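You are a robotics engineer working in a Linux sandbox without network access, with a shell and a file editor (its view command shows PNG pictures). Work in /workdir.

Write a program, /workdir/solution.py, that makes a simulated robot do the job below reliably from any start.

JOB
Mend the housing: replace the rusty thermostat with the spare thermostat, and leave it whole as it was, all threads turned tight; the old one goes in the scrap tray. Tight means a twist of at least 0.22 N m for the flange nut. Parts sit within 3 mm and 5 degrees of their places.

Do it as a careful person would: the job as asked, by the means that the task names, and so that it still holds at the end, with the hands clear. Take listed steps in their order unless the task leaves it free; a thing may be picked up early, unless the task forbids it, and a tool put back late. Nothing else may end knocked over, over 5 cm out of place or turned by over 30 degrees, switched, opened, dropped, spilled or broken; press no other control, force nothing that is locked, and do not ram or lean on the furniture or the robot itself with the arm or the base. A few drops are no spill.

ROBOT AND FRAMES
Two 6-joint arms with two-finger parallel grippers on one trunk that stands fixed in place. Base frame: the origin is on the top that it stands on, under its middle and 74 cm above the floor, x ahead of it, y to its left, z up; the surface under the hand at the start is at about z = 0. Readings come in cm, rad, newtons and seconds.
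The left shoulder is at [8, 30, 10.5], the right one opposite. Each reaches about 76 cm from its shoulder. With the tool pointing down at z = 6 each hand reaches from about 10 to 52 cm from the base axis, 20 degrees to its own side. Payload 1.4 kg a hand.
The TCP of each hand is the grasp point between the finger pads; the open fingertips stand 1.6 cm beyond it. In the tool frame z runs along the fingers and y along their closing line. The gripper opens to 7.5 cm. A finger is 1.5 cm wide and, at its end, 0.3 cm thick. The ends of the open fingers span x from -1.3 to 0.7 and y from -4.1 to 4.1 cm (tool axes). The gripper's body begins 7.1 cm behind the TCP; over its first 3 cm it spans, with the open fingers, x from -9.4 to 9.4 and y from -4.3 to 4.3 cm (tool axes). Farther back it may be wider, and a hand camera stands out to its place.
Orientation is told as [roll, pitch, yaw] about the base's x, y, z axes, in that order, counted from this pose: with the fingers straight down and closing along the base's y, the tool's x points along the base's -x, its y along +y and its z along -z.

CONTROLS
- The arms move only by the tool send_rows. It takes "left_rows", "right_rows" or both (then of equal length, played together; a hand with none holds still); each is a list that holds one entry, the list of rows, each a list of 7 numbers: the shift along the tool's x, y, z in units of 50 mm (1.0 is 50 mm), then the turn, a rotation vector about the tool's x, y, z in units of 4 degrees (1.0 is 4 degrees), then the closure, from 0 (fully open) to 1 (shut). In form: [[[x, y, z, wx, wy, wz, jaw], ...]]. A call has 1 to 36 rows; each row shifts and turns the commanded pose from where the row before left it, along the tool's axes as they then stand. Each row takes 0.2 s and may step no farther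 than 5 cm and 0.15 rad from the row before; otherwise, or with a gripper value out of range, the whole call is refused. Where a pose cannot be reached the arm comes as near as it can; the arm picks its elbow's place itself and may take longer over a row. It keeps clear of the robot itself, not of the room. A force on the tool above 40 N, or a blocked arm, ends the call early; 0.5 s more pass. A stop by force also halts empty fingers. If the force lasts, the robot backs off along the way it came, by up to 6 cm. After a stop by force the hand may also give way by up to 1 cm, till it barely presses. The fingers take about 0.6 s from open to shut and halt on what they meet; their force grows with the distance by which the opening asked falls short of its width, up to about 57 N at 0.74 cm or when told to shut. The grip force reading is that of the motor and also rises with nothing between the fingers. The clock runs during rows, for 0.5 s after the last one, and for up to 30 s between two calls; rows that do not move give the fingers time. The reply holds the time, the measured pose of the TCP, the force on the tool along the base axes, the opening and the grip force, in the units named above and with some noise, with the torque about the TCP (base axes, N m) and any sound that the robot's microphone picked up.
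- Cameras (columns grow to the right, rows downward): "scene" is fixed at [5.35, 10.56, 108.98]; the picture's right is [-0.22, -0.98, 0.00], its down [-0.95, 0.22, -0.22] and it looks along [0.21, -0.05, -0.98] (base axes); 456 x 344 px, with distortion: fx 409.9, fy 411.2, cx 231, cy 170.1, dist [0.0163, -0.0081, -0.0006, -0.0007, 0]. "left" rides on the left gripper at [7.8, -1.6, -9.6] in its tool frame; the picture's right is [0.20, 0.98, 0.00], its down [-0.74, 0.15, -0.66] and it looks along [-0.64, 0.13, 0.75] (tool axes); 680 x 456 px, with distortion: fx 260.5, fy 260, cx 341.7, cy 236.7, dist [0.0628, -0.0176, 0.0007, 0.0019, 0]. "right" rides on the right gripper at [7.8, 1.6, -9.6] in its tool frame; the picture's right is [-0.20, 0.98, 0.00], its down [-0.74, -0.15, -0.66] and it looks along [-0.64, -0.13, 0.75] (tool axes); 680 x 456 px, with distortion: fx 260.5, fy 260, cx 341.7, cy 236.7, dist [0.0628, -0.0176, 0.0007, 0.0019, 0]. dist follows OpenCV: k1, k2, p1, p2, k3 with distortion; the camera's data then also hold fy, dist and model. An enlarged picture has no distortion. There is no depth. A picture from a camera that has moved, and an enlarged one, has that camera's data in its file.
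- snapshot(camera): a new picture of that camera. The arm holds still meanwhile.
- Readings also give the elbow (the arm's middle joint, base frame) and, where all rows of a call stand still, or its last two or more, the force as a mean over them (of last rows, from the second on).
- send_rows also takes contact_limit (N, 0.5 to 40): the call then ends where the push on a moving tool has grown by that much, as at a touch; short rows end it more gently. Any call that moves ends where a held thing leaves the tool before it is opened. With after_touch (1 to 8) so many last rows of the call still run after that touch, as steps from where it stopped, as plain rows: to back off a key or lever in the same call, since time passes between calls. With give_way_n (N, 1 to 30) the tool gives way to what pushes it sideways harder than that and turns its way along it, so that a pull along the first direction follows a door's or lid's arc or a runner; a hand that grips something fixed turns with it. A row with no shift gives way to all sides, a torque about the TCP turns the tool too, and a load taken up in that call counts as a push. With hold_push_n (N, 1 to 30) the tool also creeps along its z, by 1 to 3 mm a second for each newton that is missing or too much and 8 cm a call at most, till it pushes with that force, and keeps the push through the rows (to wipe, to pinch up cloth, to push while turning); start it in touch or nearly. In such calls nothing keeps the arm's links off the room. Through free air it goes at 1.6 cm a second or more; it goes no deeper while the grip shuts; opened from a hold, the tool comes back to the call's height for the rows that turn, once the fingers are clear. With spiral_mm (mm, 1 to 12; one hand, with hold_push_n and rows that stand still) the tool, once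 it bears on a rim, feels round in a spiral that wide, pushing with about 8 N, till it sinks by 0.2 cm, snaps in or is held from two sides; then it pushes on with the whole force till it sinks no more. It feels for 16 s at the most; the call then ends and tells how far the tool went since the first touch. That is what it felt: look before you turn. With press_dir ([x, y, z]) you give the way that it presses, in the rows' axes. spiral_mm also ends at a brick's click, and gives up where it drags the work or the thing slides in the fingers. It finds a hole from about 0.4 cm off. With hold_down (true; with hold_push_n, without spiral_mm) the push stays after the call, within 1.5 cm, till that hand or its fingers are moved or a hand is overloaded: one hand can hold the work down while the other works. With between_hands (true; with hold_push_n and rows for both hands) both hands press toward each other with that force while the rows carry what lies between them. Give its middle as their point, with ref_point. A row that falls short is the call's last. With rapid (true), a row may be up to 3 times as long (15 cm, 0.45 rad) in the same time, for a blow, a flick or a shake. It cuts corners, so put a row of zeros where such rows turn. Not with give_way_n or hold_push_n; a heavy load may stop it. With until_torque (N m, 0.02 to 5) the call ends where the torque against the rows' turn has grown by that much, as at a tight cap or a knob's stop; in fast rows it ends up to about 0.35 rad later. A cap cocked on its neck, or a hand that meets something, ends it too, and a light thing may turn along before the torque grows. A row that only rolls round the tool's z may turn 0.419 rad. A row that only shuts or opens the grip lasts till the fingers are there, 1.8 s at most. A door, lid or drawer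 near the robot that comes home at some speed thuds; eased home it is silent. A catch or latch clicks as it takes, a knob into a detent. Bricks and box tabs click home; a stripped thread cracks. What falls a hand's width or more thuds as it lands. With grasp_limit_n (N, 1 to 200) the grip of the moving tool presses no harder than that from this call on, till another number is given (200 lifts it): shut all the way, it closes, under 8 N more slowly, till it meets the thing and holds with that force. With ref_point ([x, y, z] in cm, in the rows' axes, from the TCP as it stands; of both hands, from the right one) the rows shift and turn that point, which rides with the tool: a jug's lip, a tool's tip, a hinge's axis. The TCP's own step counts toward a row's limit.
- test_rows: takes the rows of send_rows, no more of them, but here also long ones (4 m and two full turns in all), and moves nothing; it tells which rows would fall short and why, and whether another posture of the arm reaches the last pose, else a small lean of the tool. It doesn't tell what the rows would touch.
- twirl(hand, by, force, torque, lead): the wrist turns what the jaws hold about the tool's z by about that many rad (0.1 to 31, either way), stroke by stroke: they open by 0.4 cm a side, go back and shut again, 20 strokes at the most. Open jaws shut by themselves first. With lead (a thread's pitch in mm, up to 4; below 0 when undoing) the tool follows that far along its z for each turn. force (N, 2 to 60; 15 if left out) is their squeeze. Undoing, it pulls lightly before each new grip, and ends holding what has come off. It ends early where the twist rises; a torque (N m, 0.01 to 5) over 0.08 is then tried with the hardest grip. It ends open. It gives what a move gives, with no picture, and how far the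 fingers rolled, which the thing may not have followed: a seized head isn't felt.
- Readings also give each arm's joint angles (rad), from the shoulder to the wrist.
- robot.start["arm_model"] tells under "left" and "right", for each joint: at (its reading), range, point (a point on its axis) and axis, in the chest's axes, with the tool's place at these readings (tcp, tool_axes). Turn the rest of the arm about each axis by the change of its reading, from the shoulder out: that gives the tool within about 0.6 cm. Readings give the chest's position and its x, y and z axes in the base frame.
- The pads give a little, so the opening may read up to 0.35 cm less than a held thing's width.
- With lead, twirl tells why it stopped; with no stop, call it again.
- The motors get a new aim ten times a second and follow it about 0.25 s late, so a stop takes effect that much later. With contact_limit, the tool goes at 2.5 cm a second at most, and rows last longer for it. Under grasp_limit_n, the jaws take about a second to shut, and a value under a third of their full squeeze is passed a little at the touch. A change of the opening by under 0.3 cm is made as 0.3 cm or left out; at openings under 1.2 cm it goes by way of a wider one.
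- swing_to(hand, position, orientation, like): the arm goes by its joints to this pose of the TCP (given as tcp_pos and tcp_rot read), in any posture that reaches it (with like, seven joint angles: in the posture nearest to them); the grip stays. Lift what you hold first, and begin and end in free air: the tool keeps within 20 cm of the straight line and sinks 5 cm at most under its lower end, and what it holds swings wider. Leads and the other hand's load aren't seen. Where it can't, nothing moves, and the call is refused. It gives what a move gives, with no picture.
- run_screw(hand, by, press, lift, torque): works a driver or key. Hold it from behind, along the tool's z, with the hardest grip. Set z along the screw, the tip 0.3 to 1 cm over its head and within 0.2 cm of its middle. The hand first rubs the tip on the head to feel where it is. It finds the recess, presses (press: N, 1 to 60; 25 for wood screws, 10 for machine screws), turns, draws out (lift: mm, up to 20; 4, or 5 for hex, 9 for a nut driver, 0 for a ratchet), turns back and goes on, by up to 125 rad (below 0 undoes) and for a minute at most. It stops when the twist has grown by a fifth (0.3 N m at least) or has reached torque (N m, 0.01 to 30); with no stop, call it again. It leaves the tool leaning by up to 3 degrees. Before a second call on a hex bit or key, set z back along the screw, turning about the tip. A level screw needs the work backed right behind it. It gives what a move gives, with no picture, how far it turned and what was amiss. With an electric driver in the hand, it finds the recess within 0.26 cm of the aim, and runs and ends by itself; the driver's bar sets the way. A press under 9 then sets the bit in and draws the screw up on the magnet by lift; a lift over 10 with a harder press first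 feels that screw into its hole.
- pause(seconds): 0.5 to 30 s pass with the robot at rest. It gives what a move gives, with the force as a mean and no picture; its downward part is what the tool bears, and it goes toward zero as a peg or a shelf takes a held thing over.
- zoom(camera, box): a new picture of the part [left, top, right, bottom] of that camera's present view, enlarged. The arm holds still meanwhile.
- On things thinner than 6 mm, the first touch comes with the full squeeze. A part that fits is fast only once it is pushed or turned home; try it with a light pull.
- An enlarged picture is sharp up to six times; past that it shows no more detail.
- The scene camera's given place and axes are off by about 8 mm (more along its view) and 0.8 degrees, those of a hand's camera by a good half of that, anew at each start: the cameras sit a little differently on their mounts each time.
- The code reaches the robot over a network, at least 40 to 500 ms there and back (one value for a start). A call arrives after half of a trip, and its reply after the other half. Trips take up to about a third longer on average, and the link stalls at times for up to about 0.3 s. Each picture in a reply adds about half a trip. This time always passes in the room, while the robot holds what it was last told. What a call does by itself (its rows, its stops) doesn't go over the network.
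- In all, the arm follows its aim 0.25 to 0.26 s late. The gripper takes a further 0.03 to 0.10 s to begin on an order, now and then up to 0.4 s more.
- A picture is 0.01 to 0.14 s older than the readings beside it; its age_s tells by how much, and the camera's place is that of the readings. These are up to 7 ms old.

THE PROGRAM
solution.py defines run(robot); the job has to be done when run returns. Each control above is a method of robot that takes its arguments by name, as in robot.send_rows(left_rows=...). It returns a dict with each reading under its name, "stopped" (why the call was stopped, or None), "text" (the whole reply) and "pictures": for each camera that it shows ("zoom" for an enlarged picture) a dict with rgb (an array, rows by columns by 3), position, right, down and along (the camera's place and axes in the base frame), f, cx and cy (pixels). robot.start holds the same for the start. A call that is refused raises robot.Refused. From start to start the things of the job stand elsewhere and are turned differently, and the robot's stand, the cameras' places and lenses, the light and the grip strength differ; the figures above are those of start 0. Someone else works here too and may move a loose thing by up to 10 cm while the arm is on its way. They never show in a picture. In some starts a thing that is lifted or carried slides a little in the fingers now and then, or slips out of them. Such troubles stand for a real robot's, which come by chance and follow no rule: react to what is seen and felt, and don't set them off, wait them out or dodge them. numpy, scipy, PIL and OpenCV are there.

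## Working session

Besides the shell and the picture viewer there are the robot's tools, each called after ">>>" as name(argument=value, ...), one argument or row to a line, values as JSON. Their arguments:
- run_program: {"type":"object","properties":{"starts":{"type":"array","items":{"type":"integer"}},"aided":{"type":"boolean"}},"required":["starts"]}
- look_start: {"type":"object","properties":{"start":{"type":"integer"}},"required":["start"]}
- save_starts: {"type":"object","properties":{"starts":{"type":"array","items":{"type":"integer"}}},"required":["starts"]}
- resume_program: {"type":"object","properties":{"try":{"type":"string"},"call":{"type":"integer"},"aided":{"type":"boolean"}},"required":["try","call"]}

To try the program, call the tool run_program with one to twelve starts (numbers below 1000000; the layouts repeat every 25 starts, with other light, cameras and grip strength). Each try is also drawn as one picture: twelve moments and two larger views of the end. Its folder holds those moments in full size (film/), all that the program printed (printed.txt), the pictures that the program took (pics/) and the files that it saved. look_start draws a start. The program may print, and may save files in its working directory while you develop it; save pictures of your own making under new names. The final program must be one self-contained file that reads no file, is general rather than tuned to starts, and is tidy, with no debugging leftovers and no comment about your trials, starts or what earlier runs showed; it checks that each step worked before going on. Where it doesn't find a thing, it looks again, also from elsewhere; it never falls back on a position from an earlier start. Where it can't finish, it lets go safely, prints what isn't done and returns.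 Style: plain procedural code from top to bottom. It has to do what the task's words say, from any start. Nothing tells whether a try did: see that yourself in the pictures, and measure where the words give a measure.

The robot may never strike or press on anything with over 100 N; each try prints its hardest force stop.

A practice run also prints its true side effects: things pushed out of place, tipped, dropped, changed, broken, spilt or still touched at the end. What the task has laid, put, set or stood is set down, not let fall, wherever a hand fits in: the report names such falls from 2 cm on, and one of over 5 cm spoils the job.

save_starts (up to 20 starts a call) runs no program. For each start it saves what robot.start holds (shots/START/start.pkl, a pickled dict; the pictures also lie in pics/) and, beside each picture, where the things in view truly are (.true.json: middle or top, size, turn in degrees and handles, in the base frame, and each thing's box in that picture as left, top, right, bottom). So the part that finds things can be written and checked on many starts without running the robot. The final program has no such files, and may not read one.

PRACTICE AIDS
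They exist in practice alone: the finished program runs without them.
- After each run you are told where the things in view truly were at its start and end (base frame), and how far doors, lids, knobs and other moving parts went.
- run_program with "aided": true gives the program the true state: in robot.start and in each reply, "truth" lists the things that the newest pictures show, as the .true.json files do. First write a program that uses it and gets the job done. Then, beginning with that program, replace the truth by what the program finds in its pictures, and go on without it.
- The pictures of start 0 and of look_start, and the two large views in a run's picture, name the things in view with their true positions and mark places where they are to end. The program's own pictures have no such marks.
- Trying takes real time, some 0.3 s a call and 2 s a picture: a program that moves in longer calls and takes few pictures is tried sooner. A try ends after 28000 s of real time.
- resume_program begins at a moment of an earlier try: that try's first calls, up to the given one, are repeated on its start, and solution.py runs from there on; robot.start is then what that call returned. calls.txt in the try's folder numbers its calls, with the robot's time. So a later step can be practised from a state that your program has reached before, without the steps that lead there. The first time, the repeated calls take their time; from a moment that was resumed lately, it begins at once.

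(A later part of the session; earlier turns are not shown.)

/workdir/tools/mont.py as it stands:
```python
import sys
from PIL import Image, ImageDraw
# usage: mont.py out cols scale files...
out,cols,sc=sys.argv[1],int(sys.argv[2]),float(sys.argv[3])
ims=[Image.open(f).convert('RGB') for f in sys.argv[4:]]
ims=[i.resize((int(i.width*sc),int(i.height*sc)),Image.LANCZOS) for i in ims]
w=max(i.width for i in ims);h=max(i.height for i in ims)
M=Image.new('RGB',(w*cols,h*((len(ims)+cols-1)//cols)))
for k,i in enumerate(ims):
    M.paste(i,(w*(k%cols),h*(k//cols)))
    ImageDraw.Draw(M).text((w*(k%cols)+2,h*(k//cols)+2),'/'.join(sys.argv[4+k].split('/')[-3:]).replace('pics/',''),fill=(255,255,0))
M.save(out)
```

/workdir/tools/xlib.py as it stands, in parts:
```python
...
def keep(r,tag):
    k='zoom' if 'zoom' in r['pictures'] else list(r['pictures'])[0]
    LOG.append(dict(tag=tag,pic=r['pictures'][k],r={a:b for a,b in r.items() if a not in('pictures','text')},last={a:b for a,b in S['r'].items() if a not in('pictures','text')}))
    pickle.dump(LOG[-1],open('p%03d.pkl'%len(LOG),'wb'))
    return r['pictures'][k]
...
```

View /workdir/v/a.png

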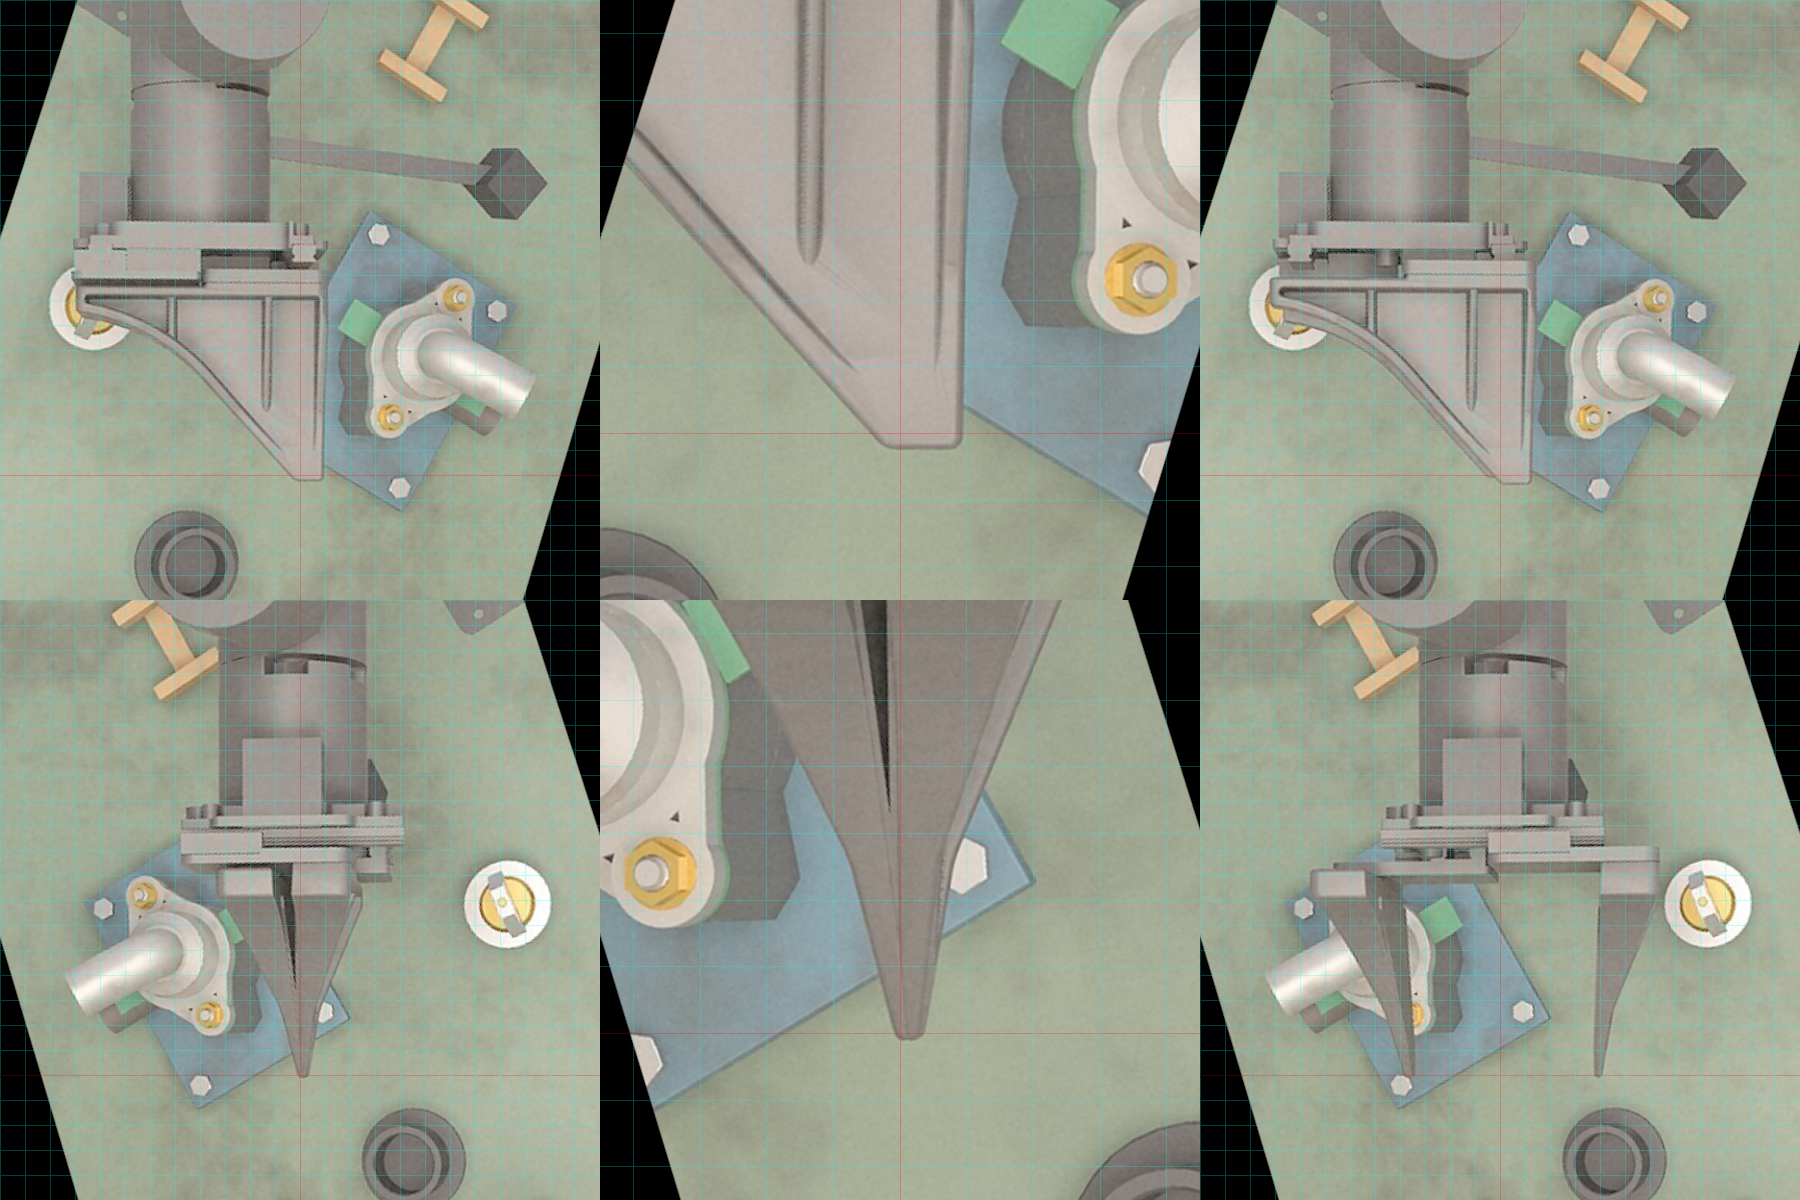

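```bash
cd /workdir; cd runs/007_start0/pics; python3 ../../../tools/mont.py ../../../v/a.png 2 1.35 062_zoom.png 063_zoom.png 069_zoom.png 086_zoom.png 052_zoom.png 041_zoom.png
```

```text
(no output)
```

View /workdir/v/a.png

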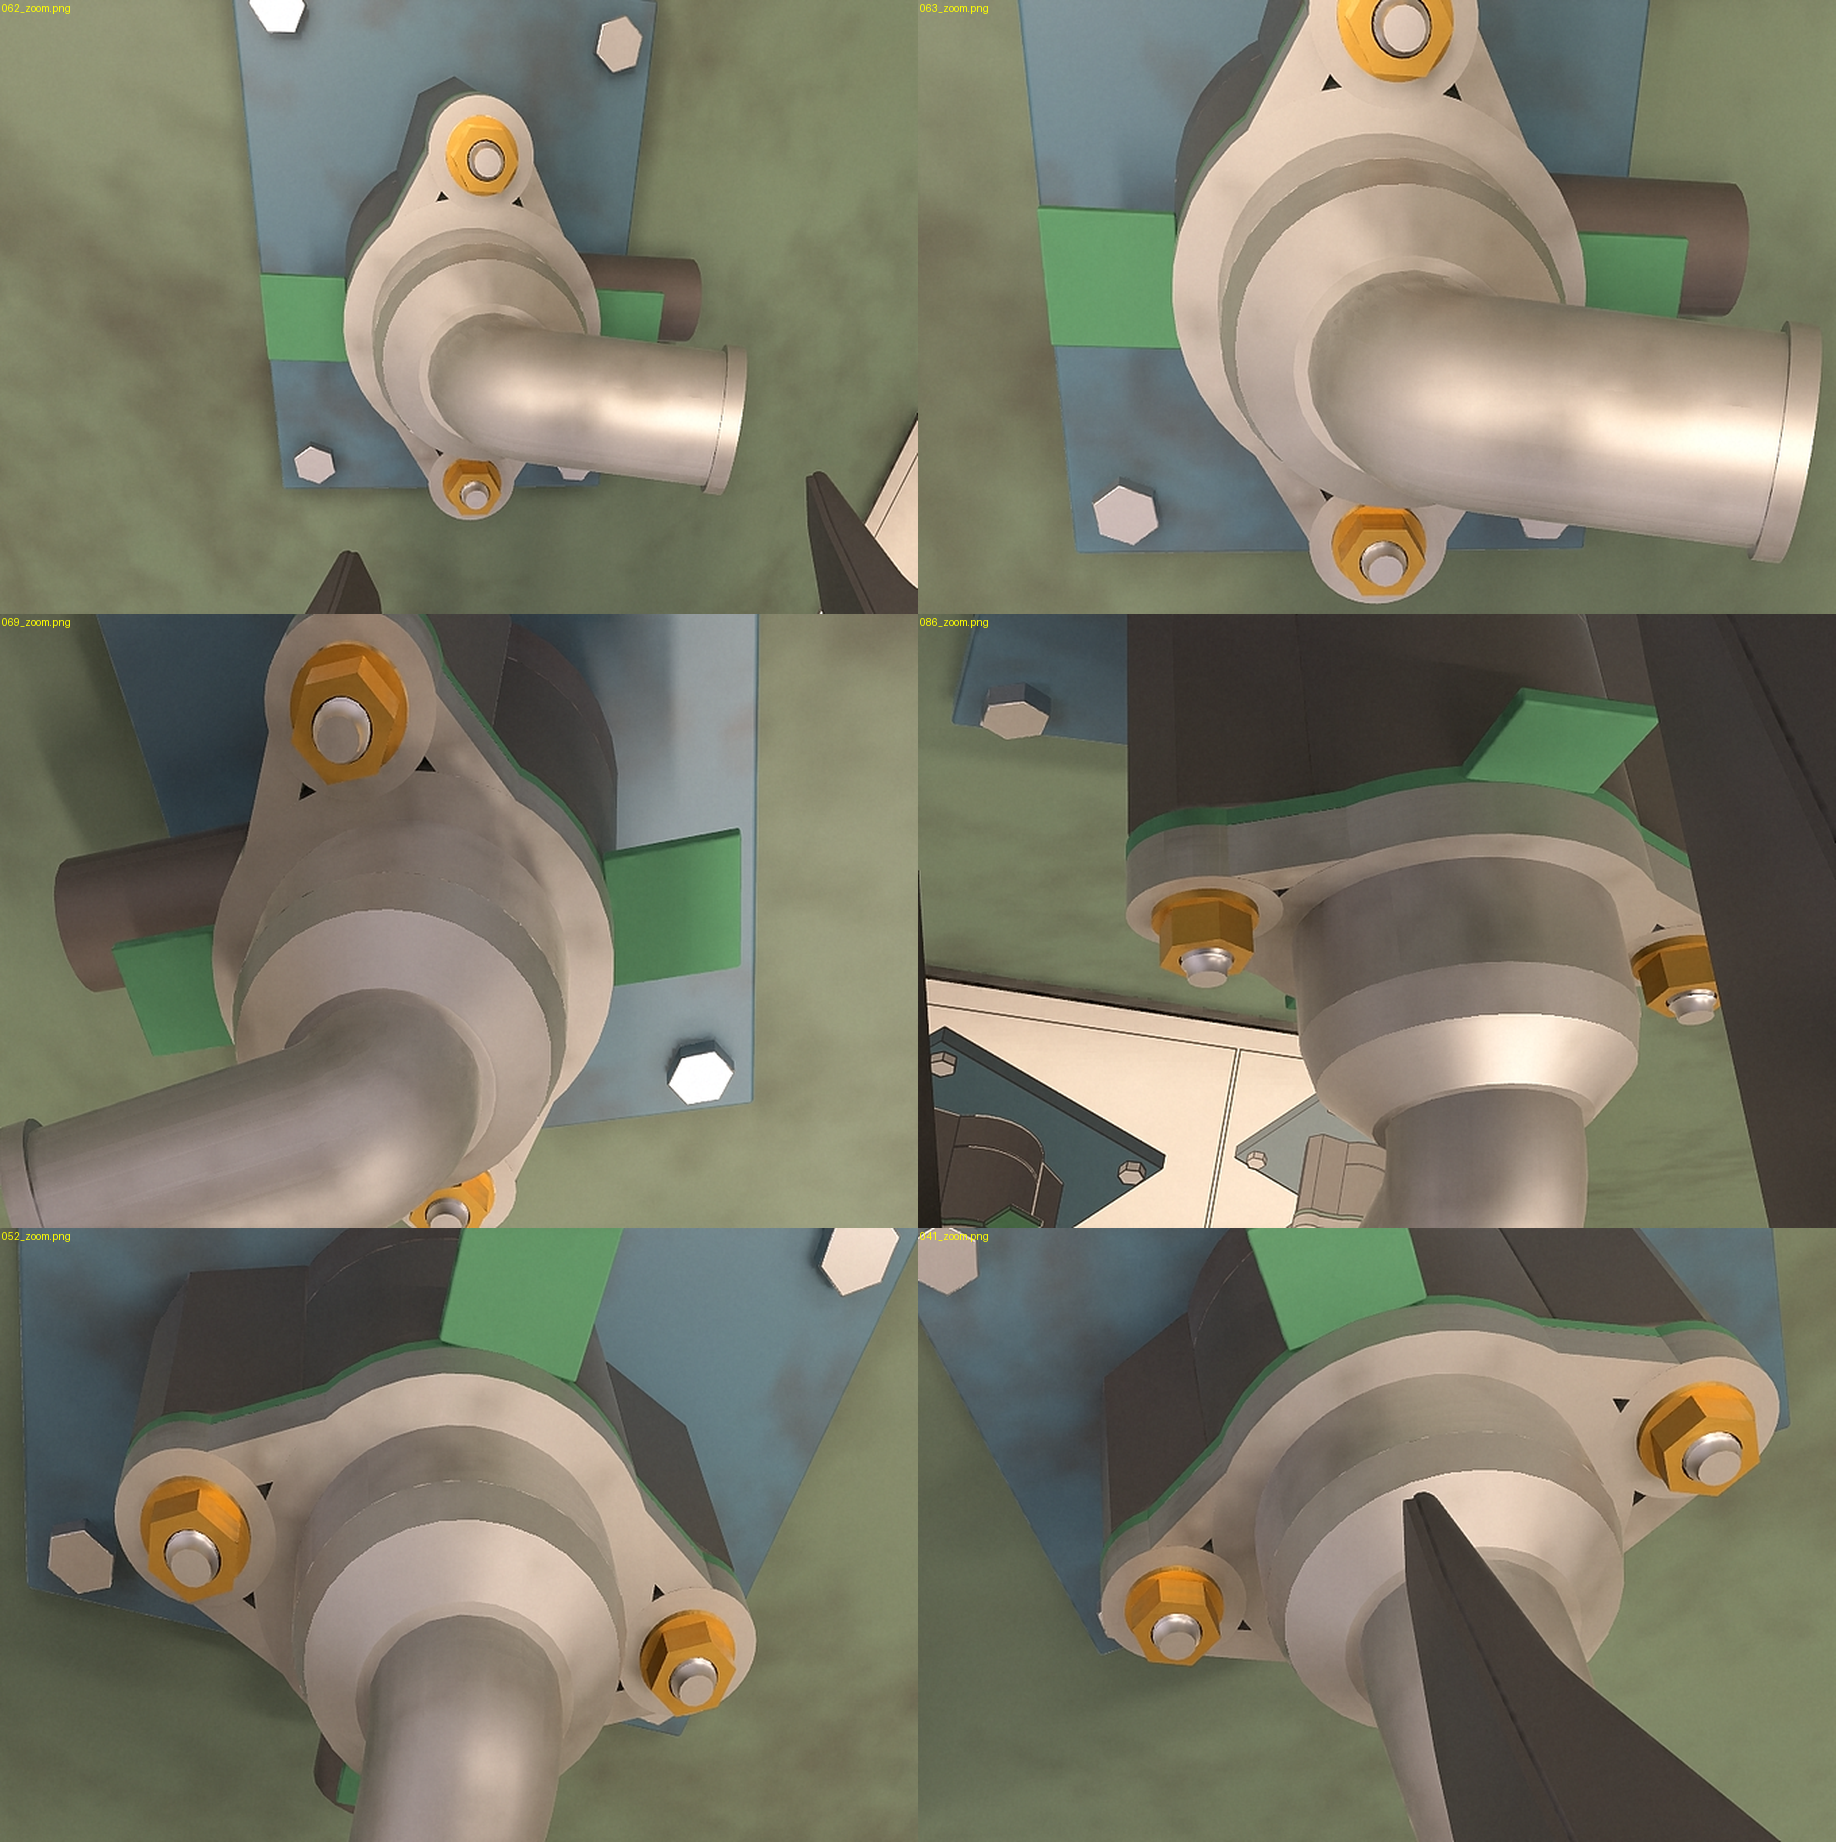

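```bash
cd /workdir; cat > tools/rect.py <<'E'
import json,sys,numpy as np,cv2,pickle
def load(f):
    if f.endswith('pkl'): return pickle.load(open(f,'rb'))['pic']
    c={k:(np.array(v) if isinstance(v,list) else v) for k,v in json.load(open(f[:-4]+'.json')).items()};c['rgb']=cv2.imread(f)[...,::-1].copy();return c
def proj(c,p):
    d=np.array(p)-c['position']; z=d@c['along']
    return c['cx']+c['f']*(d@c['right'])/z, c['cy']+c['f']*(d@c['down'])/z
def rect(c,p,half,n=600,ex=(0,-1,0),ey=(-1,0,0),step=1):
    a,b=np.meshgrid(np.linspace(-half,half,n),np.linspace(-half,half,n))
    P=np.array(p)+a[...,None]*np.array(ex)+b[...,None]*np.array(ey)
    u,v=proj(c,P);im=cv2.remap(c['rgb'],u.astype('f4'),v.astype('f4'),cv2.INTER_CUBIC)
    im=(255*(im/255.)**.7).astype('u1');o=im.copy()
    for g in np.arange(-20,20,step):
        x=int((g+half)/2/half*n);col=(255,0,0) if abs(g)<1e-6 else (0,255,255)
        cv2.line(o,(x,0),(x,n),col,1);cv2.line(o,(0,x),(n,x),col,1)
    return cv2.addWeighted(im,.8,o,.2,0)
E
python3 -c "
import sys;sys.path.insert(0,'tools')
from rect import *
d='runs/004_start0/pics/'
ims=[rect(load(d+'004_zoom.png'),(34,-11,.8),10),rect(load(d+'004_zoom.png'),(34,-11,7.7),7.5),rect(load(d+'006_zoom.png'),(15.3,-3.8,3.4),5),rect(load(d+'007_zoom.png'),(26,-31,1.2),5),rect(load(d+'005_zoom.png'),(29,7,3.3),5),rect(load('runs/005_start22/pics/007_zoom.png'),(22.3,-1.8,3.4),5)]
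cv2.imwrite('v/a.png',np.vstack([np.hstack(ims[:3]),np.hstack(ims[3:])])[...,::-1])
"
```

```text
(no output)
```

View /workdir/v/a.png

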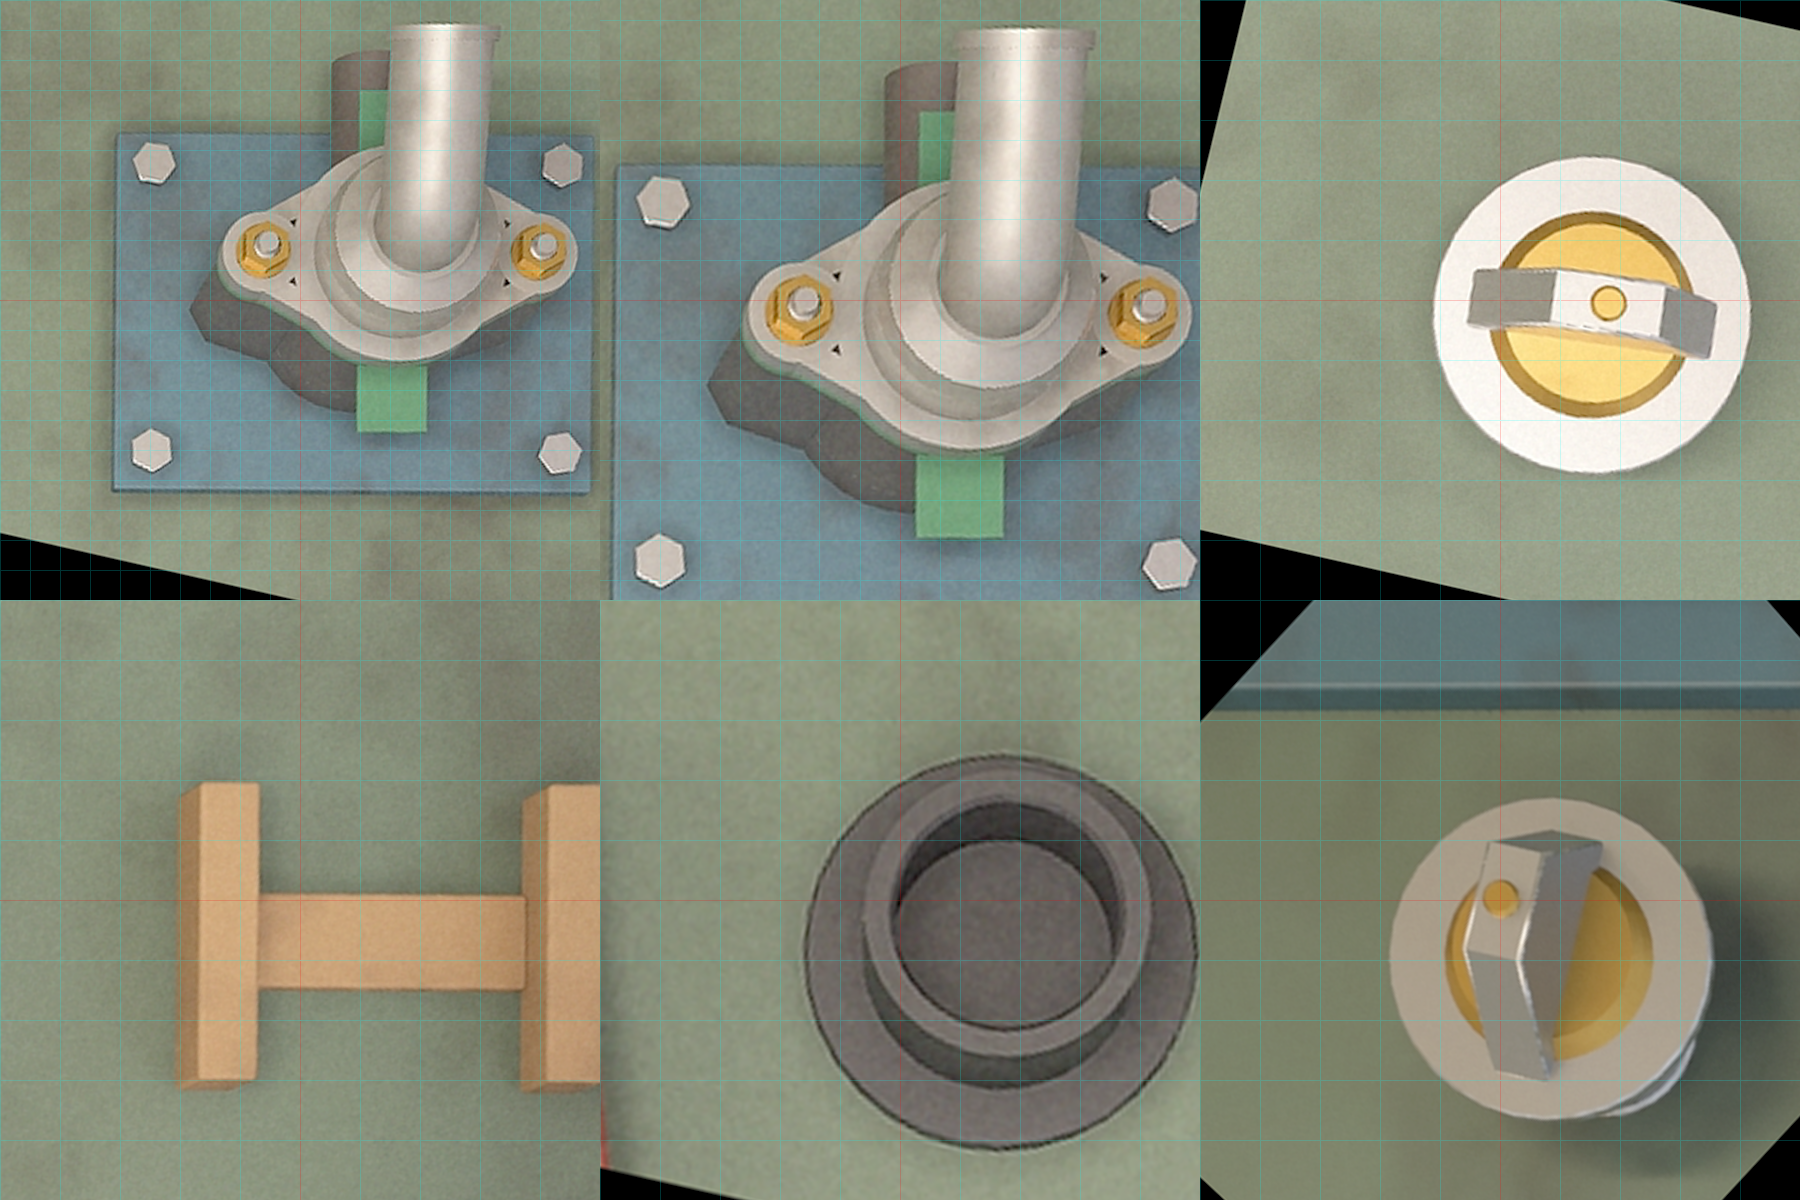

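```bash
cd /workdir; cat > tools/geo.py <<'E'
import numpy as np, cv2
from scipy.spatial import ConvexHull
from scipy.spatial.transform import Rotation as Rot

def frame(p=(0,0,0), R=None, yaw=0.):
    T=np.eye(4);T[:3,:3]=Rot.from_euler('z',yaw,degrees=True).as_matrix() if R is None else R;T[:3,3]=p
    return T
def twist(x): return frame(x[:3],Rot.from_rotvec(x[3:]).as_matrix())
def untwist(T): return np.r_[T[:3,3],Rot.from_matrix(T[:3,:3]).as_rotvec()]
inv=np.linalg.inv
def apply(T,P): return np.asarray(P,float)@T[:3,:3].T+T[:3,3]
def ring(r,z,x=0.,y=0.,n=32,a0=0.):
    a=np.radians(a0)+np.arange(n)*2*np.pi/n
    return np.c_[x+r*np.cos(a),y+r*np.sin(a),np.full(n,z)]
def lathe(prof,x=0.,y=0.,n=32,a0=0.): return np.vstack([ring(r,z,x,y,n,a0) for r,z in prof])
def prism(poly,z0,z1): return np.array([[x,y,z] for z in (z0,z1) for x,y in poly],float)
def box(x0,x1,y0,y1,z0,z1): return prism([(x0,y0),(x1,y0),(x1,y1),(x0,y1)],z0,z1)
def solid(V,colour,drawn=True):
    h=ConvexHull(V);eq=h.equations;E=[]
    for i,nb in enumerate(h.neighbors):
        for k,j in enumerate(nb):
            if j>i and eq[i,:3]@eq[j,:3]<1-1e-6: E.append([*np.delete(h.simplices[i],k),i,j])
    E=np.array(E);c=(V.max(0)+V.min(0))/2
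    return dict(V=V,E=E[:,:2],A=eq[E[:,2]],B=eq[E[:,3]],sharp=(eq[E[:,2],:3]*eq[E[:,3],:3]).sum(1)<.88,
                planes=np.unique(eq.round(6),axis=0),colour=colour,drawn=drawn,c=c,r=np.linalg.norm(V-c,axis=1).max())
def project(cam,P):
    return P[...,:2]/P[...,2:]*cam['f']+[cam['cx'],cam['cy']]
def entry(s,C,D,grow=0.):
    """where rays C+t*D enter solid (inf if they miss)"""
    out=np.full(len(D),np.inf);w=s['c']-C
    near=np.flatnonzero(w@w-(D@w)**2/(D*D).sum(1)<(s['r']+.1)**2)
    if len(near):
        n=s['planes'][:,:3];a=n@C+s['planes'][:,3]-grow;b=D[near]@n.T
        b[np.abs(b)<1e-9]=1e-9;t=-a/b
        t0=np.where(b<0,t,-np.inf).max(1);t1=np.where(b>0,t,np.inf).min(1)
        out[near]=np.where((t0<t1)&(t1>0),t0,np.inf)
    return out
def outline(cam,parts,gap=5.):
    """parts: list of (solids, pose in camera). Visible edge samples."""
    H,W=cam['rgb'].shape[:2];rows=[]
    for i,(ss,T) in enumerate(parts):
        C=inv(T)[:3,3]
        for j,s in enumerate(ss):
            if not s['drawn']:continue
            fa=s['A'][:,:3]@C+s['A'][:,3]>0;fb=s['B'][:,:3]@C+s['B'][:,3]>0
            k=(fa!=fb)|(fa&s['sharp']);E=s['E'][k];sil=(fa!=fb)[k]
            V=apply(T,s['V']);ok=(V[E,2]>1).all(1);E=E[ok];sil=sil[ok]
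            if not len(E):continue
            L=np.linalg.norm(project(cam,V[E[:,0]])-project(cam,V[E[:,1]]),axis=1)
            cum=np.cumsum(L);at=np.arange(gap/2,cum[-1],gap);e=np.searchsorted(cum,at);t=.05+.9*(cum[e]-at)/L[e]
            a,b=V[E[e,0]],V[E[e,1]]
            rows.append(np.c_[a+(b-a)*t[:,None],b-a,np.full(len(e),i),np.full(len(e),j),E[e],t,sil[e]])
    if not rows: return np.zeros((0,12))
    X=np.vstack(rows);uv=project(cam,X[:,:3]);X=X[(uv>3).all(1)&(uv<[W-4,H-4]).all(1)]
    for i,(ss,T) in enumerate(parts):
        C=inv(T)[:3,3]
        for j,s in enumerate(ss):
            D=X[:,:3]@T[:3,:3];own=(X[:,6]==i)
            t=entry(s,C,D,-.004)
            hid=t<1
            if own.any():
                k=np.flatnonzero(own&~hid);Q=C+D[k];m=np.linalg.norm(Q-s['c'],axis=1)<s['r']+.1;k=k[m]
                hid[k]=(Q[m]@s['planes'][:,:3].T+s['planes'][:,3]).max(1)<.004
            X=X[~(hid&~(own&(X[:,7]==j)))]
    return X
def normals(cam,X):
    uv=project(cam,X[:,:3]);d=project(cam,X[:,:3]+1e-3*X[:,3:6])-uv;d/=np.linalg.norm(d,axis=1)[:,None]+1e-12
    return uv,np.c_[-d[:,1],d[:,0]]
def sample(img,P):
    return cv2.remap(img,P[...,0].astype('f4'),P[...,1].astype('f4'),cv2.INTER_LINEAR,borderMode=cv2.BORDER_REPLICATE)
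def campose(c): return frame(c['position'],np.c_[c['right'],c['down'],c['along']])
def draw(cam,parts,s=1,gap=3,img=None):
    im=cv2.resize((255*(cam['rgb']/255.)**.75).astype('u1'),None,fx=s,fy=s,interpolation=cv2.INTER_CUBIC) if img is None else img
    X=outline(cam,parts,gap);uv=(project(cam,X[:,:3])+.5)*s-.5
    cols=[(255,0,0),(0,255,255),(255,0,255),(0,0,255),(255,255,0),(0,255,0)]
    for (u,v),i in zip(uv,X[:,6]): cv2.circle(im,(int(u*16),int(v*16)),int(8*max(1,s*.8)),cols[int(i)%6],-1,cv2.LINE_AA,4)
    return im
def flat(c):
    c=dict(c)
    if 'dist' in c:
        K=np.array([[c['f'],0,c['cx']],[0,c['fy'],c['cy']],[0,0,1]]);K2=K.copy();K2[1,1]=c['f']
        c['rgb']=cv2.undistort(c['rgb'],K,np.array(c['dist']),None,K2);del c['dist']
    return c
E
cat > tools/ba.py <<'E'
from geo import *
def grads(cam,sig=.9):
    if 'g' not in cam:
        im=cv2.GaussianBlur(np.sqrt(cam['rgb'].astype('f4')/255),(0,0),sig)
        cam['g']=(cv2.Sobel(im,-1,1,0,ksize=1)/2,cv2.Sobel(im,-1,0,1,ksize=1)/2)
    return cam['g']
def measure(cam,X,L):
    uv,n=normals(cam,X);gx,gy=grads(cam);t=np.arange(-L-1,L+1.1,.5)
    P=uv[:,None]+n[:,None]*t[None,:,None];tg=np.c_[n[:,1],-n[:,0]];a=0;b=0
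    for k in(-2,0,2):
        a=a+sample(gx,P+k*tg[:,None])/3;b=b+sample(gy,P+k*tg[:,None])/3
    s=np.linalg.norm(a*n[:,None,:1]+b*n[:,None,1:],axis=2);o=np.linalg.norm(a*tg[:,None,:1]+b*tg[:,None,1:],axis=2)
    pk=(s[:,1:-1]>=s[:,:-2])&(s[:,1:-1]>s[:,2:])&(s[:,1:-1]>2.5*o[:,1:-1])&(s[:,1:-1]>.008)
    sc=pk*np.minimum(s[:,1:-1],.05)**.7*np.exp(-.5*(t[1:-1]/(L/1.8))**2);k=sc.argmax(1)+1;i=np.arange(len(k))
    d=t[k]+.25*(s[i,k-1]-s[i,k+1])/(s[i,k-1]-2*s[i,k]+s[i,k+1]-1e-9)
    return uv+n*d[:,None],n,(sc.max(1)>0)*np.minimum(s[i,k]/.03,1)
def shift_search(cam,X,L):
    uv,n=normals(cam,X);gx,gy=grads(cam);best=None
    g=np.arange(-L,L+1,2.);sh=np.array([(a,b) for a in g for b in g]);k=np.random.RandomState(0).permutation(len(uv))[:400];uv=uv[k];n=n[k]
    P=uv[:,None]+sh[None];a=sample(gx,P);b=sample(gy,P)
    s=np.linalg.norm(a*n[:,None,:1]+b*n[:,None,1:],axis=2)-np.linalg.norm(a*n[:,None,1:]-b*n[:,None,:1],axis=2)
    s=np.clip(s,-.02,.03).mean(0).reshape(len(g),-1);s=cv2.GaussianBlur(s,(0,0),1.2)
    return sh[s.argmax()]
def fit_pose(cam,parts,Tc,Ls=(16,12,9,6,4,3,2,2),use=None,extra=()):
    """Tc: camera pose in world, parts in world"""
    for L in Ls:
        X=outline(cam,[(s,inv(Tc)@T) for s,T in parts]+list(extra));X=X[X[:,6]<len(parts)] if use is None else X[np.isin(X[:,6],use)]
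        q,n,w=measure(cam,X,L);P=X[:,:3];x=np.zeros(6)
        for it in range(4):
            Q=apply(twist(x),P);uv=project(cam,Q);r=((q-uv)*n).sum(1)
            a=np.c_[n,-(n*Q[:,:2]).sum(1)/Q[:,2]]*cam['f']/Q[:,2:];J=np.c_[a,np.cross(Q,a)]
            ww=w/(1+(r/(L/3))**2);x=x+np.linalg.solve((J.T*ww)@J+np.diag([1,1,1,400,400,400])*L*L,(J.T*ww)@r)
        Tc=Tc@inv(twist(x))
    return Tc,float((w*(np.abs(r)<1)).sum()/len(w))
def bundle(views,build,par,free,Ls=(4,3,2,2),verbose=True):
    """views: dicts cam,Tc,(fixed),extra ; build(par,view)-> list of ([(V,colour,drawn)],T)"""
    for L in Ls:
        nf=len(free);Hh=np.eye(nf)*5;g=np.zeros(nf);keep=[];tot=[];cache={}
        for v in views:
            key=v.get('key',0)
            if key not in cache:
                raw=build(par,v);dr=[]
                for k in free:
                    p2=dict(par);p2[k]+=1e-3;dr.append(build(p2,v))
                cache[key]=raw,dr,[([solid(*s) for s in ss],T) for ss,T in raw]
            raw,dr,parts=cache[key];cam=v['cam'];Ti=inv(v['Tc'])
            X=outline(cam,[(s,Ti@T) for s,T in parts]+v.get('extra',[]),4);X=X[X[:,6]<len(parts)]
            if 'use' in v:X=X[np.isin(X[:,6],v['use'])]
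            q,n,w=measure(cam,X,L);Q=X[:,:3];r=((q-project(cam,Q))*n).sum(1)
            a=np.c_[n,-(n*Q[:,:2]).sum(1)/Q[:,2]]*cam['f']/Q[:,2:];Jc=np.c_[a,np.cross(Q,a)];Jp=np.zeros((len(X),nf))
            for i,j in np.unique(X[:,6:8],axis=0).astype(int):
                m=np.flatnonzero((X[:,6]==i)&(X[:,7]==j));ia,ib=X[m,8].astype(int),X[m,9].astype(int);t=X[m,10:11]
                V0=apply(Ti@raw[i][1],raw[i][0][j][0])
                for k in range(nf):
                    dV=(apply(Ti@dr[k][i][1],dr[k][i][0][j][0])-V0)/1e-3
                    Jp[m,k]=((dV[ia]*(1-t)+dV[ib]*t)*a[m]).sum(1)
            ww=w/(1+(r/(L/3))**2);pr=v.get('prior');A=(Jc.T*ww)@Jc+np.diag([1,1,1,400,400,400])*(1e9 if v.get('fixed') else 1);B=(Jc.T*ww)@Jp;gc=(Jc.T*ww)@r
            if pr is not None:
                A=A+np.diag(pr[1]);gc=gc+pr[1]*untwist(inv(pr[0])@v['Tc'])
            Ai=inv(A);Hh+=(Jp.T*ww)@Jp-B.T@Ai@B;g+=(Jp.T*ww)@r-B.T@Ai@gc;keep.append((Ai,B,gc));v['q']=(w*(np.abs(r)<1)).sum()/max(len(w),1);tot.append(v['q'])
        dp=np.linalg.solve(Hh,g) if nf else np.zeros(0)
        for k,d in zip(free,dp):par[k]+=d
        for v,(Ai,B,gc) in zip(views,keep):v['Tc']=v['Tc']@inv(twist(Ai@(gc-B@dp)))
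        if verbose:print('L',L,'q',np.round(np.mean(tot),3))
    if verbose:print({k:round(float(par[k]),3) for k in par})
E
cat > tools/model1.py <<'E'
from geo import *
PAR=dict(px=6,py=8,pz=.8,bx=4.8,by=6.8,br=.72,bz=1.3,b0=0,b1=0,b2=0,b3=0,R=3.4,ear=1.25,wx0=2.3,wy0=2.45,wx1=1.15,wy1=4.65,tab=1.1,tx=5.4,g0=6.6,g1=6.9,fz=7.7,ez=7.8,sy=4.3,
 d0=2.65,d1=2.6,dz1=9.5,d2=2.4,dz2=10.1,d3=1.55,dz3=10.7,pr=1.4,nr=.85,nz0=7.95,nh=.75,nz1=8.6,n0=0,n1=0,sr=.38,sz0=8.75,sr1=.25,sz1=8.95,
 bend=2.2,bz0=10.9,ang=55,pl=3.6,lr=1.55,lw=.35,ir=1.3,iz=3.3,ix=7.8)
def tube(c,ax,r,n=24):
    ax=np.array(ax,float);u=np.array([0,1.,0]);v=np.cross(u,ax);a=np.arange(n)*2*np.pi/n
    return np.array(c)+r*(np.cos(a)[:,None]*u+np.sin(a)[:,None]*v)
def flange(p,z0,z1,z2,col):
    out=[(lathe([(p['R'],z0),(p['R'],z1)]),col)]
    for s in(1,-1):
        out+=[(lathe([(p['ear'],z0),(p['ear'],z2)],0,s*p['sy']),col),(prism([(p['wx0'],s*p['wy0']),(p['wx1'],s*p['wy1']),(-p['wx1'],s*p['wy1']),(-p['wx0'],s*p['wy0'])],z0,z1),col)]
    return out
def build(p,v=None):
    base=[(box(-p['px'],p['px'],-p['py'],p['py'],0,p['pz']),'blue')]
    for k,(a,b) in enumerate([(1,1),(1,-1),(-1,1),(-1,-1)]): base.append((lathe([(p['br'],p['pz']),(p['br'],p['bz'])],a*p['bx'],b*p['by'],6,60*p['b%d'%k]),'steel'))
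    base+=[(lathe([(3.35,.8),(3.35,6.6)]),'dark',False),(prism([(2.3,2.4),(.9,5.1),(0,5.5),(-.9,5.1),(-2.3,2.4),(-2.3,-2.4),(-.9,-5.1),(0,-5.5),(.9,-5.1),(2.3,-2.4)],.8,6.6),'dark',False),(np.vstack([tube((x,0,p['iz']),(1,0,0),p['ir']) for x in(3,p['ix'])]),'dark')]
    for s in(1,-1): base.append((lathe([(p['sr'],6.6),(p['sr'],p['sz0']),(p['sr1'],p['sz1'])],0,s*p['sy'],20),'steel'))
    gasket=flange(p,p['g0'],p['g1'],p['g1'],'green')+[(box(-p['tx'],p['tx'],-p['tab'],p['tab'],p['g0'],p['g1']),'green')]
    el=flange(p,p['g1'],p['fz'],p['ez'],'alu')+[(lathe([(p['d0'],p['fz']),(p['d1'],p['dz1']),(p['d2'],p['dz2']),(p['d3'],p['dz3'])]),'alu')]
    A=np.radians(p['ang'])*np.array([0,1/3,2/3,1]);cs=[np.array([p['bend']*(1-np.cos(a)),0,p['bz0']+p['bend']*np.sin(a)]) for a in A];ds=[np.array([np.sin(a),0,np.cos(a)]) for a in A]
    cs=[np.array([0,0,10.2])]+cs+[cs[-1]+ds[-1]*p['pl']];ds=[ds[0]]+ds+[ds[-1]]
    for i in range(5): el.append((np.vstack([tube(cs[i],ds[i],p['pr']),tube(cs[i+1],ds[i+1],p['pr'])]),'alu'))
    el.append((np.vstack([tube(cs[-1]-ds[-1]*k*p['lw'],ds[-1],p['lr']) for k in(0,1)]),'alu'))
    nuts=[([(lathe([(p['nr'],p['ez']),(p['nr'],p['nz0'])],n=24),'brass'),(lathe([(p['nh'],p['nz0']),(p['nh'],p['nz1'])],n=6),'brass')],frame((0,s*p['sy'],0),yaw=60*p['n%d'%k])) for k,s in enumerate((1,-1))]
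    return [(base,np.eye(4)),(gasket,np.eye(4)),(el,np.eye(4))]+nuts
E
cat > t1.py <<'E'
import sys,pickle,time;sys.path.insert(0,'tools')
from ba import *;from model1 import *
parts=[([solid(*s) for s in ss],T) for ss,T in build(PAR)]
H=frame((34,-11,0));views=[];ims=[]
for k in range(11,47,3):
    Tc=None
    for j in range(3):
        d=pickle.load(open('runs/007_start0/p%03d.pkl'%(k+j),'rb'));cam=flat(d['pic']);T0=inv(H)@campose(cam)
        if j==0:
            X=outline(cam,[(s,inv(T0)@T) for s,T in parts]);sh=shift_search(cam,X,40);dz=np.median(X[:,2])
            Tc=T0@frame((-sh[0]*dz/cam['f'],-sh[1]*dz/cam['f'],0))
        t=time.time();Tc,q=fit_pose(cam,parts,Tc,(10,8,6,5,4,3,3,2,2));e=untwist(inv(T0)@Tc)
        print(k+j,round(q,2),np.round(Tc[:3,3]-T0[:3,3],2),np.round(np.degrees(T0[:3,:3]@e[3:]),2),round(time.time()-t,2))
        views.append(dict(cam=cam,Tc=Tc,T0=T0,k=k+j,r=d['last']))
        if j==1:ims.append(draw(cam,[(s,inv(Tc)@T) for s,T in parts])[:455,:680])
pickle.dump([{**v,'cam':{a:b for a,b in v['cam'].items() if a!='g'}} for v in views],open('v/views.pkl','wb'))
ims=[cv2.resize(i,(612,410)) for i in ims]
cv2.imwrite('v/a.png',np.vstack([np.hstack(ims[i:i+3]) for i in range(0,12,3)])[...,::-1])
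E
python3 t1.py
```

```text
11 0.61 [-1.48  0.44  0.11] [-0.13 -0.63 -6.19] 0.08
12 0.6 [-1.25  0.38  0.18] [-0.02 -0.08 -6.14] 0.15
13 0.48 [-1.3   0.44  0.12] [-0.12 -0.24 -6.24] 0.18
14 0.61 [-1.34  0.48  0.23] [-0.17 -0.26 -6.11] 0.09
15 0.59 [-1.21  0.41  0.27] [-0.05  0.11 -6.17] 0.16
16 0.49 [-1.24  0.41  0.21] [-0.06 -0.03 -6.16] 0.19
17 0.53 [-1.64 -0.6   0.33] [-0.13  0.31 -5.94] 0.09
18 0.61 [-1.7  -0.63  0.26] [ 0.01  0.2  -6.17] 0.15
19 0.52 [-1.65 -0.68  0.22] [ 0.1   0.25 -6.06] 0.19
20 0.69 [-0.33  1.02  0.2 ] [-0.51 -0.05 -5.95] 0.09
21 0.62 [-0.3   1.    0.26] [-0.52  0.16 -5.95] 0.15
22 0.49 [-0.2   1.07  0.29] [-0.67  0.42 -6.03] 0.19
23 0.66 [-1.43  0.37  0.15] [ 0.68  0.65 -6.01] 0.09
24 0.64 [-1.3   0.32  0.15] [ 0.75  0.97 -6.05] 0.14
25 0.56 [-1.33  0.32  0.08] [ 0.75  0.83 -6.05] 0.18
26 0.57 [-1.35  0.36  0.14] [ 0.9   1.11 -5.85] 0.09
27 0.57 [-1.33  0.32  0.12] [ 0.96  1.13 -5.87] 0.15
28 0.54 [-1.37  0.31  0.05] [ 1.    0.99 -5.89] 0.19
29 0.62 [-0.1   0.83  0.48] [ 0.82  1.34 -5.93] 0.09
30 0.57 [-0.14  0.94  0.48] [ 0.55  1.21 -5.94] 0.15
31 0.48 [-0.13  1.    0.4 ] [ 0.39  1.2  -5.96] 0.2
32 0.61 [0.93 0.53 0.5 ] [ 0.19  1.38 -5.75] 0.09
33 0.5 [1.09 0.52 0.45] [ 0.13  1.71 -5.76] 0.15
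34 0.41 [1.04 0.58 0.39] [-0.01  1.57 -5.82] 0.19
35 0.64 [-1.56 -1.22 -0.13] [ 1.04  1.64 -5.68] 0.09
36 0.56 [-1.51 -1.25 -0.13] [ 1.08  1.73 -5.73] 0.14
37 0.45 [-1.43 -1.33 -0.24] [ 1.36  1.94 -5.74] 0.2
38 0.63 [-0.54 -2.07 -0.25] [ 0.99  2.16 -5.4 ] 0.09
39 0.49 [-0.48 -2.14 -0.33] [ 1.16  2.28 -5.38] 0.16
40 0.45 [-0.38 -2.1  -0.4 ] [ 1.06  2.52 -5.39] 0.22
41 0.62 [-1.43  0.44  0.2 ] [-0.31 -0.27 -5.8 ] 0.08
42 0.61 [-1.32  0.43  0.25] [-0.19  0.03 -5.91] 0.15
43 0.49 [-1.33  0.42  0.19] [-0.18 -0.07 -5.91] 0.18
44 0.55 [-1.41  0.47 -0.08] [ 0.6   0.21 -6.04] 0.08
45 0.55 [-1.4   0.38  0.05] [ 0.64  0.49 -5.93] 0.14
46 0.39 [-1.41  0.41 -0.02] [ 0.6   0.34 -5.98] 0.16
```

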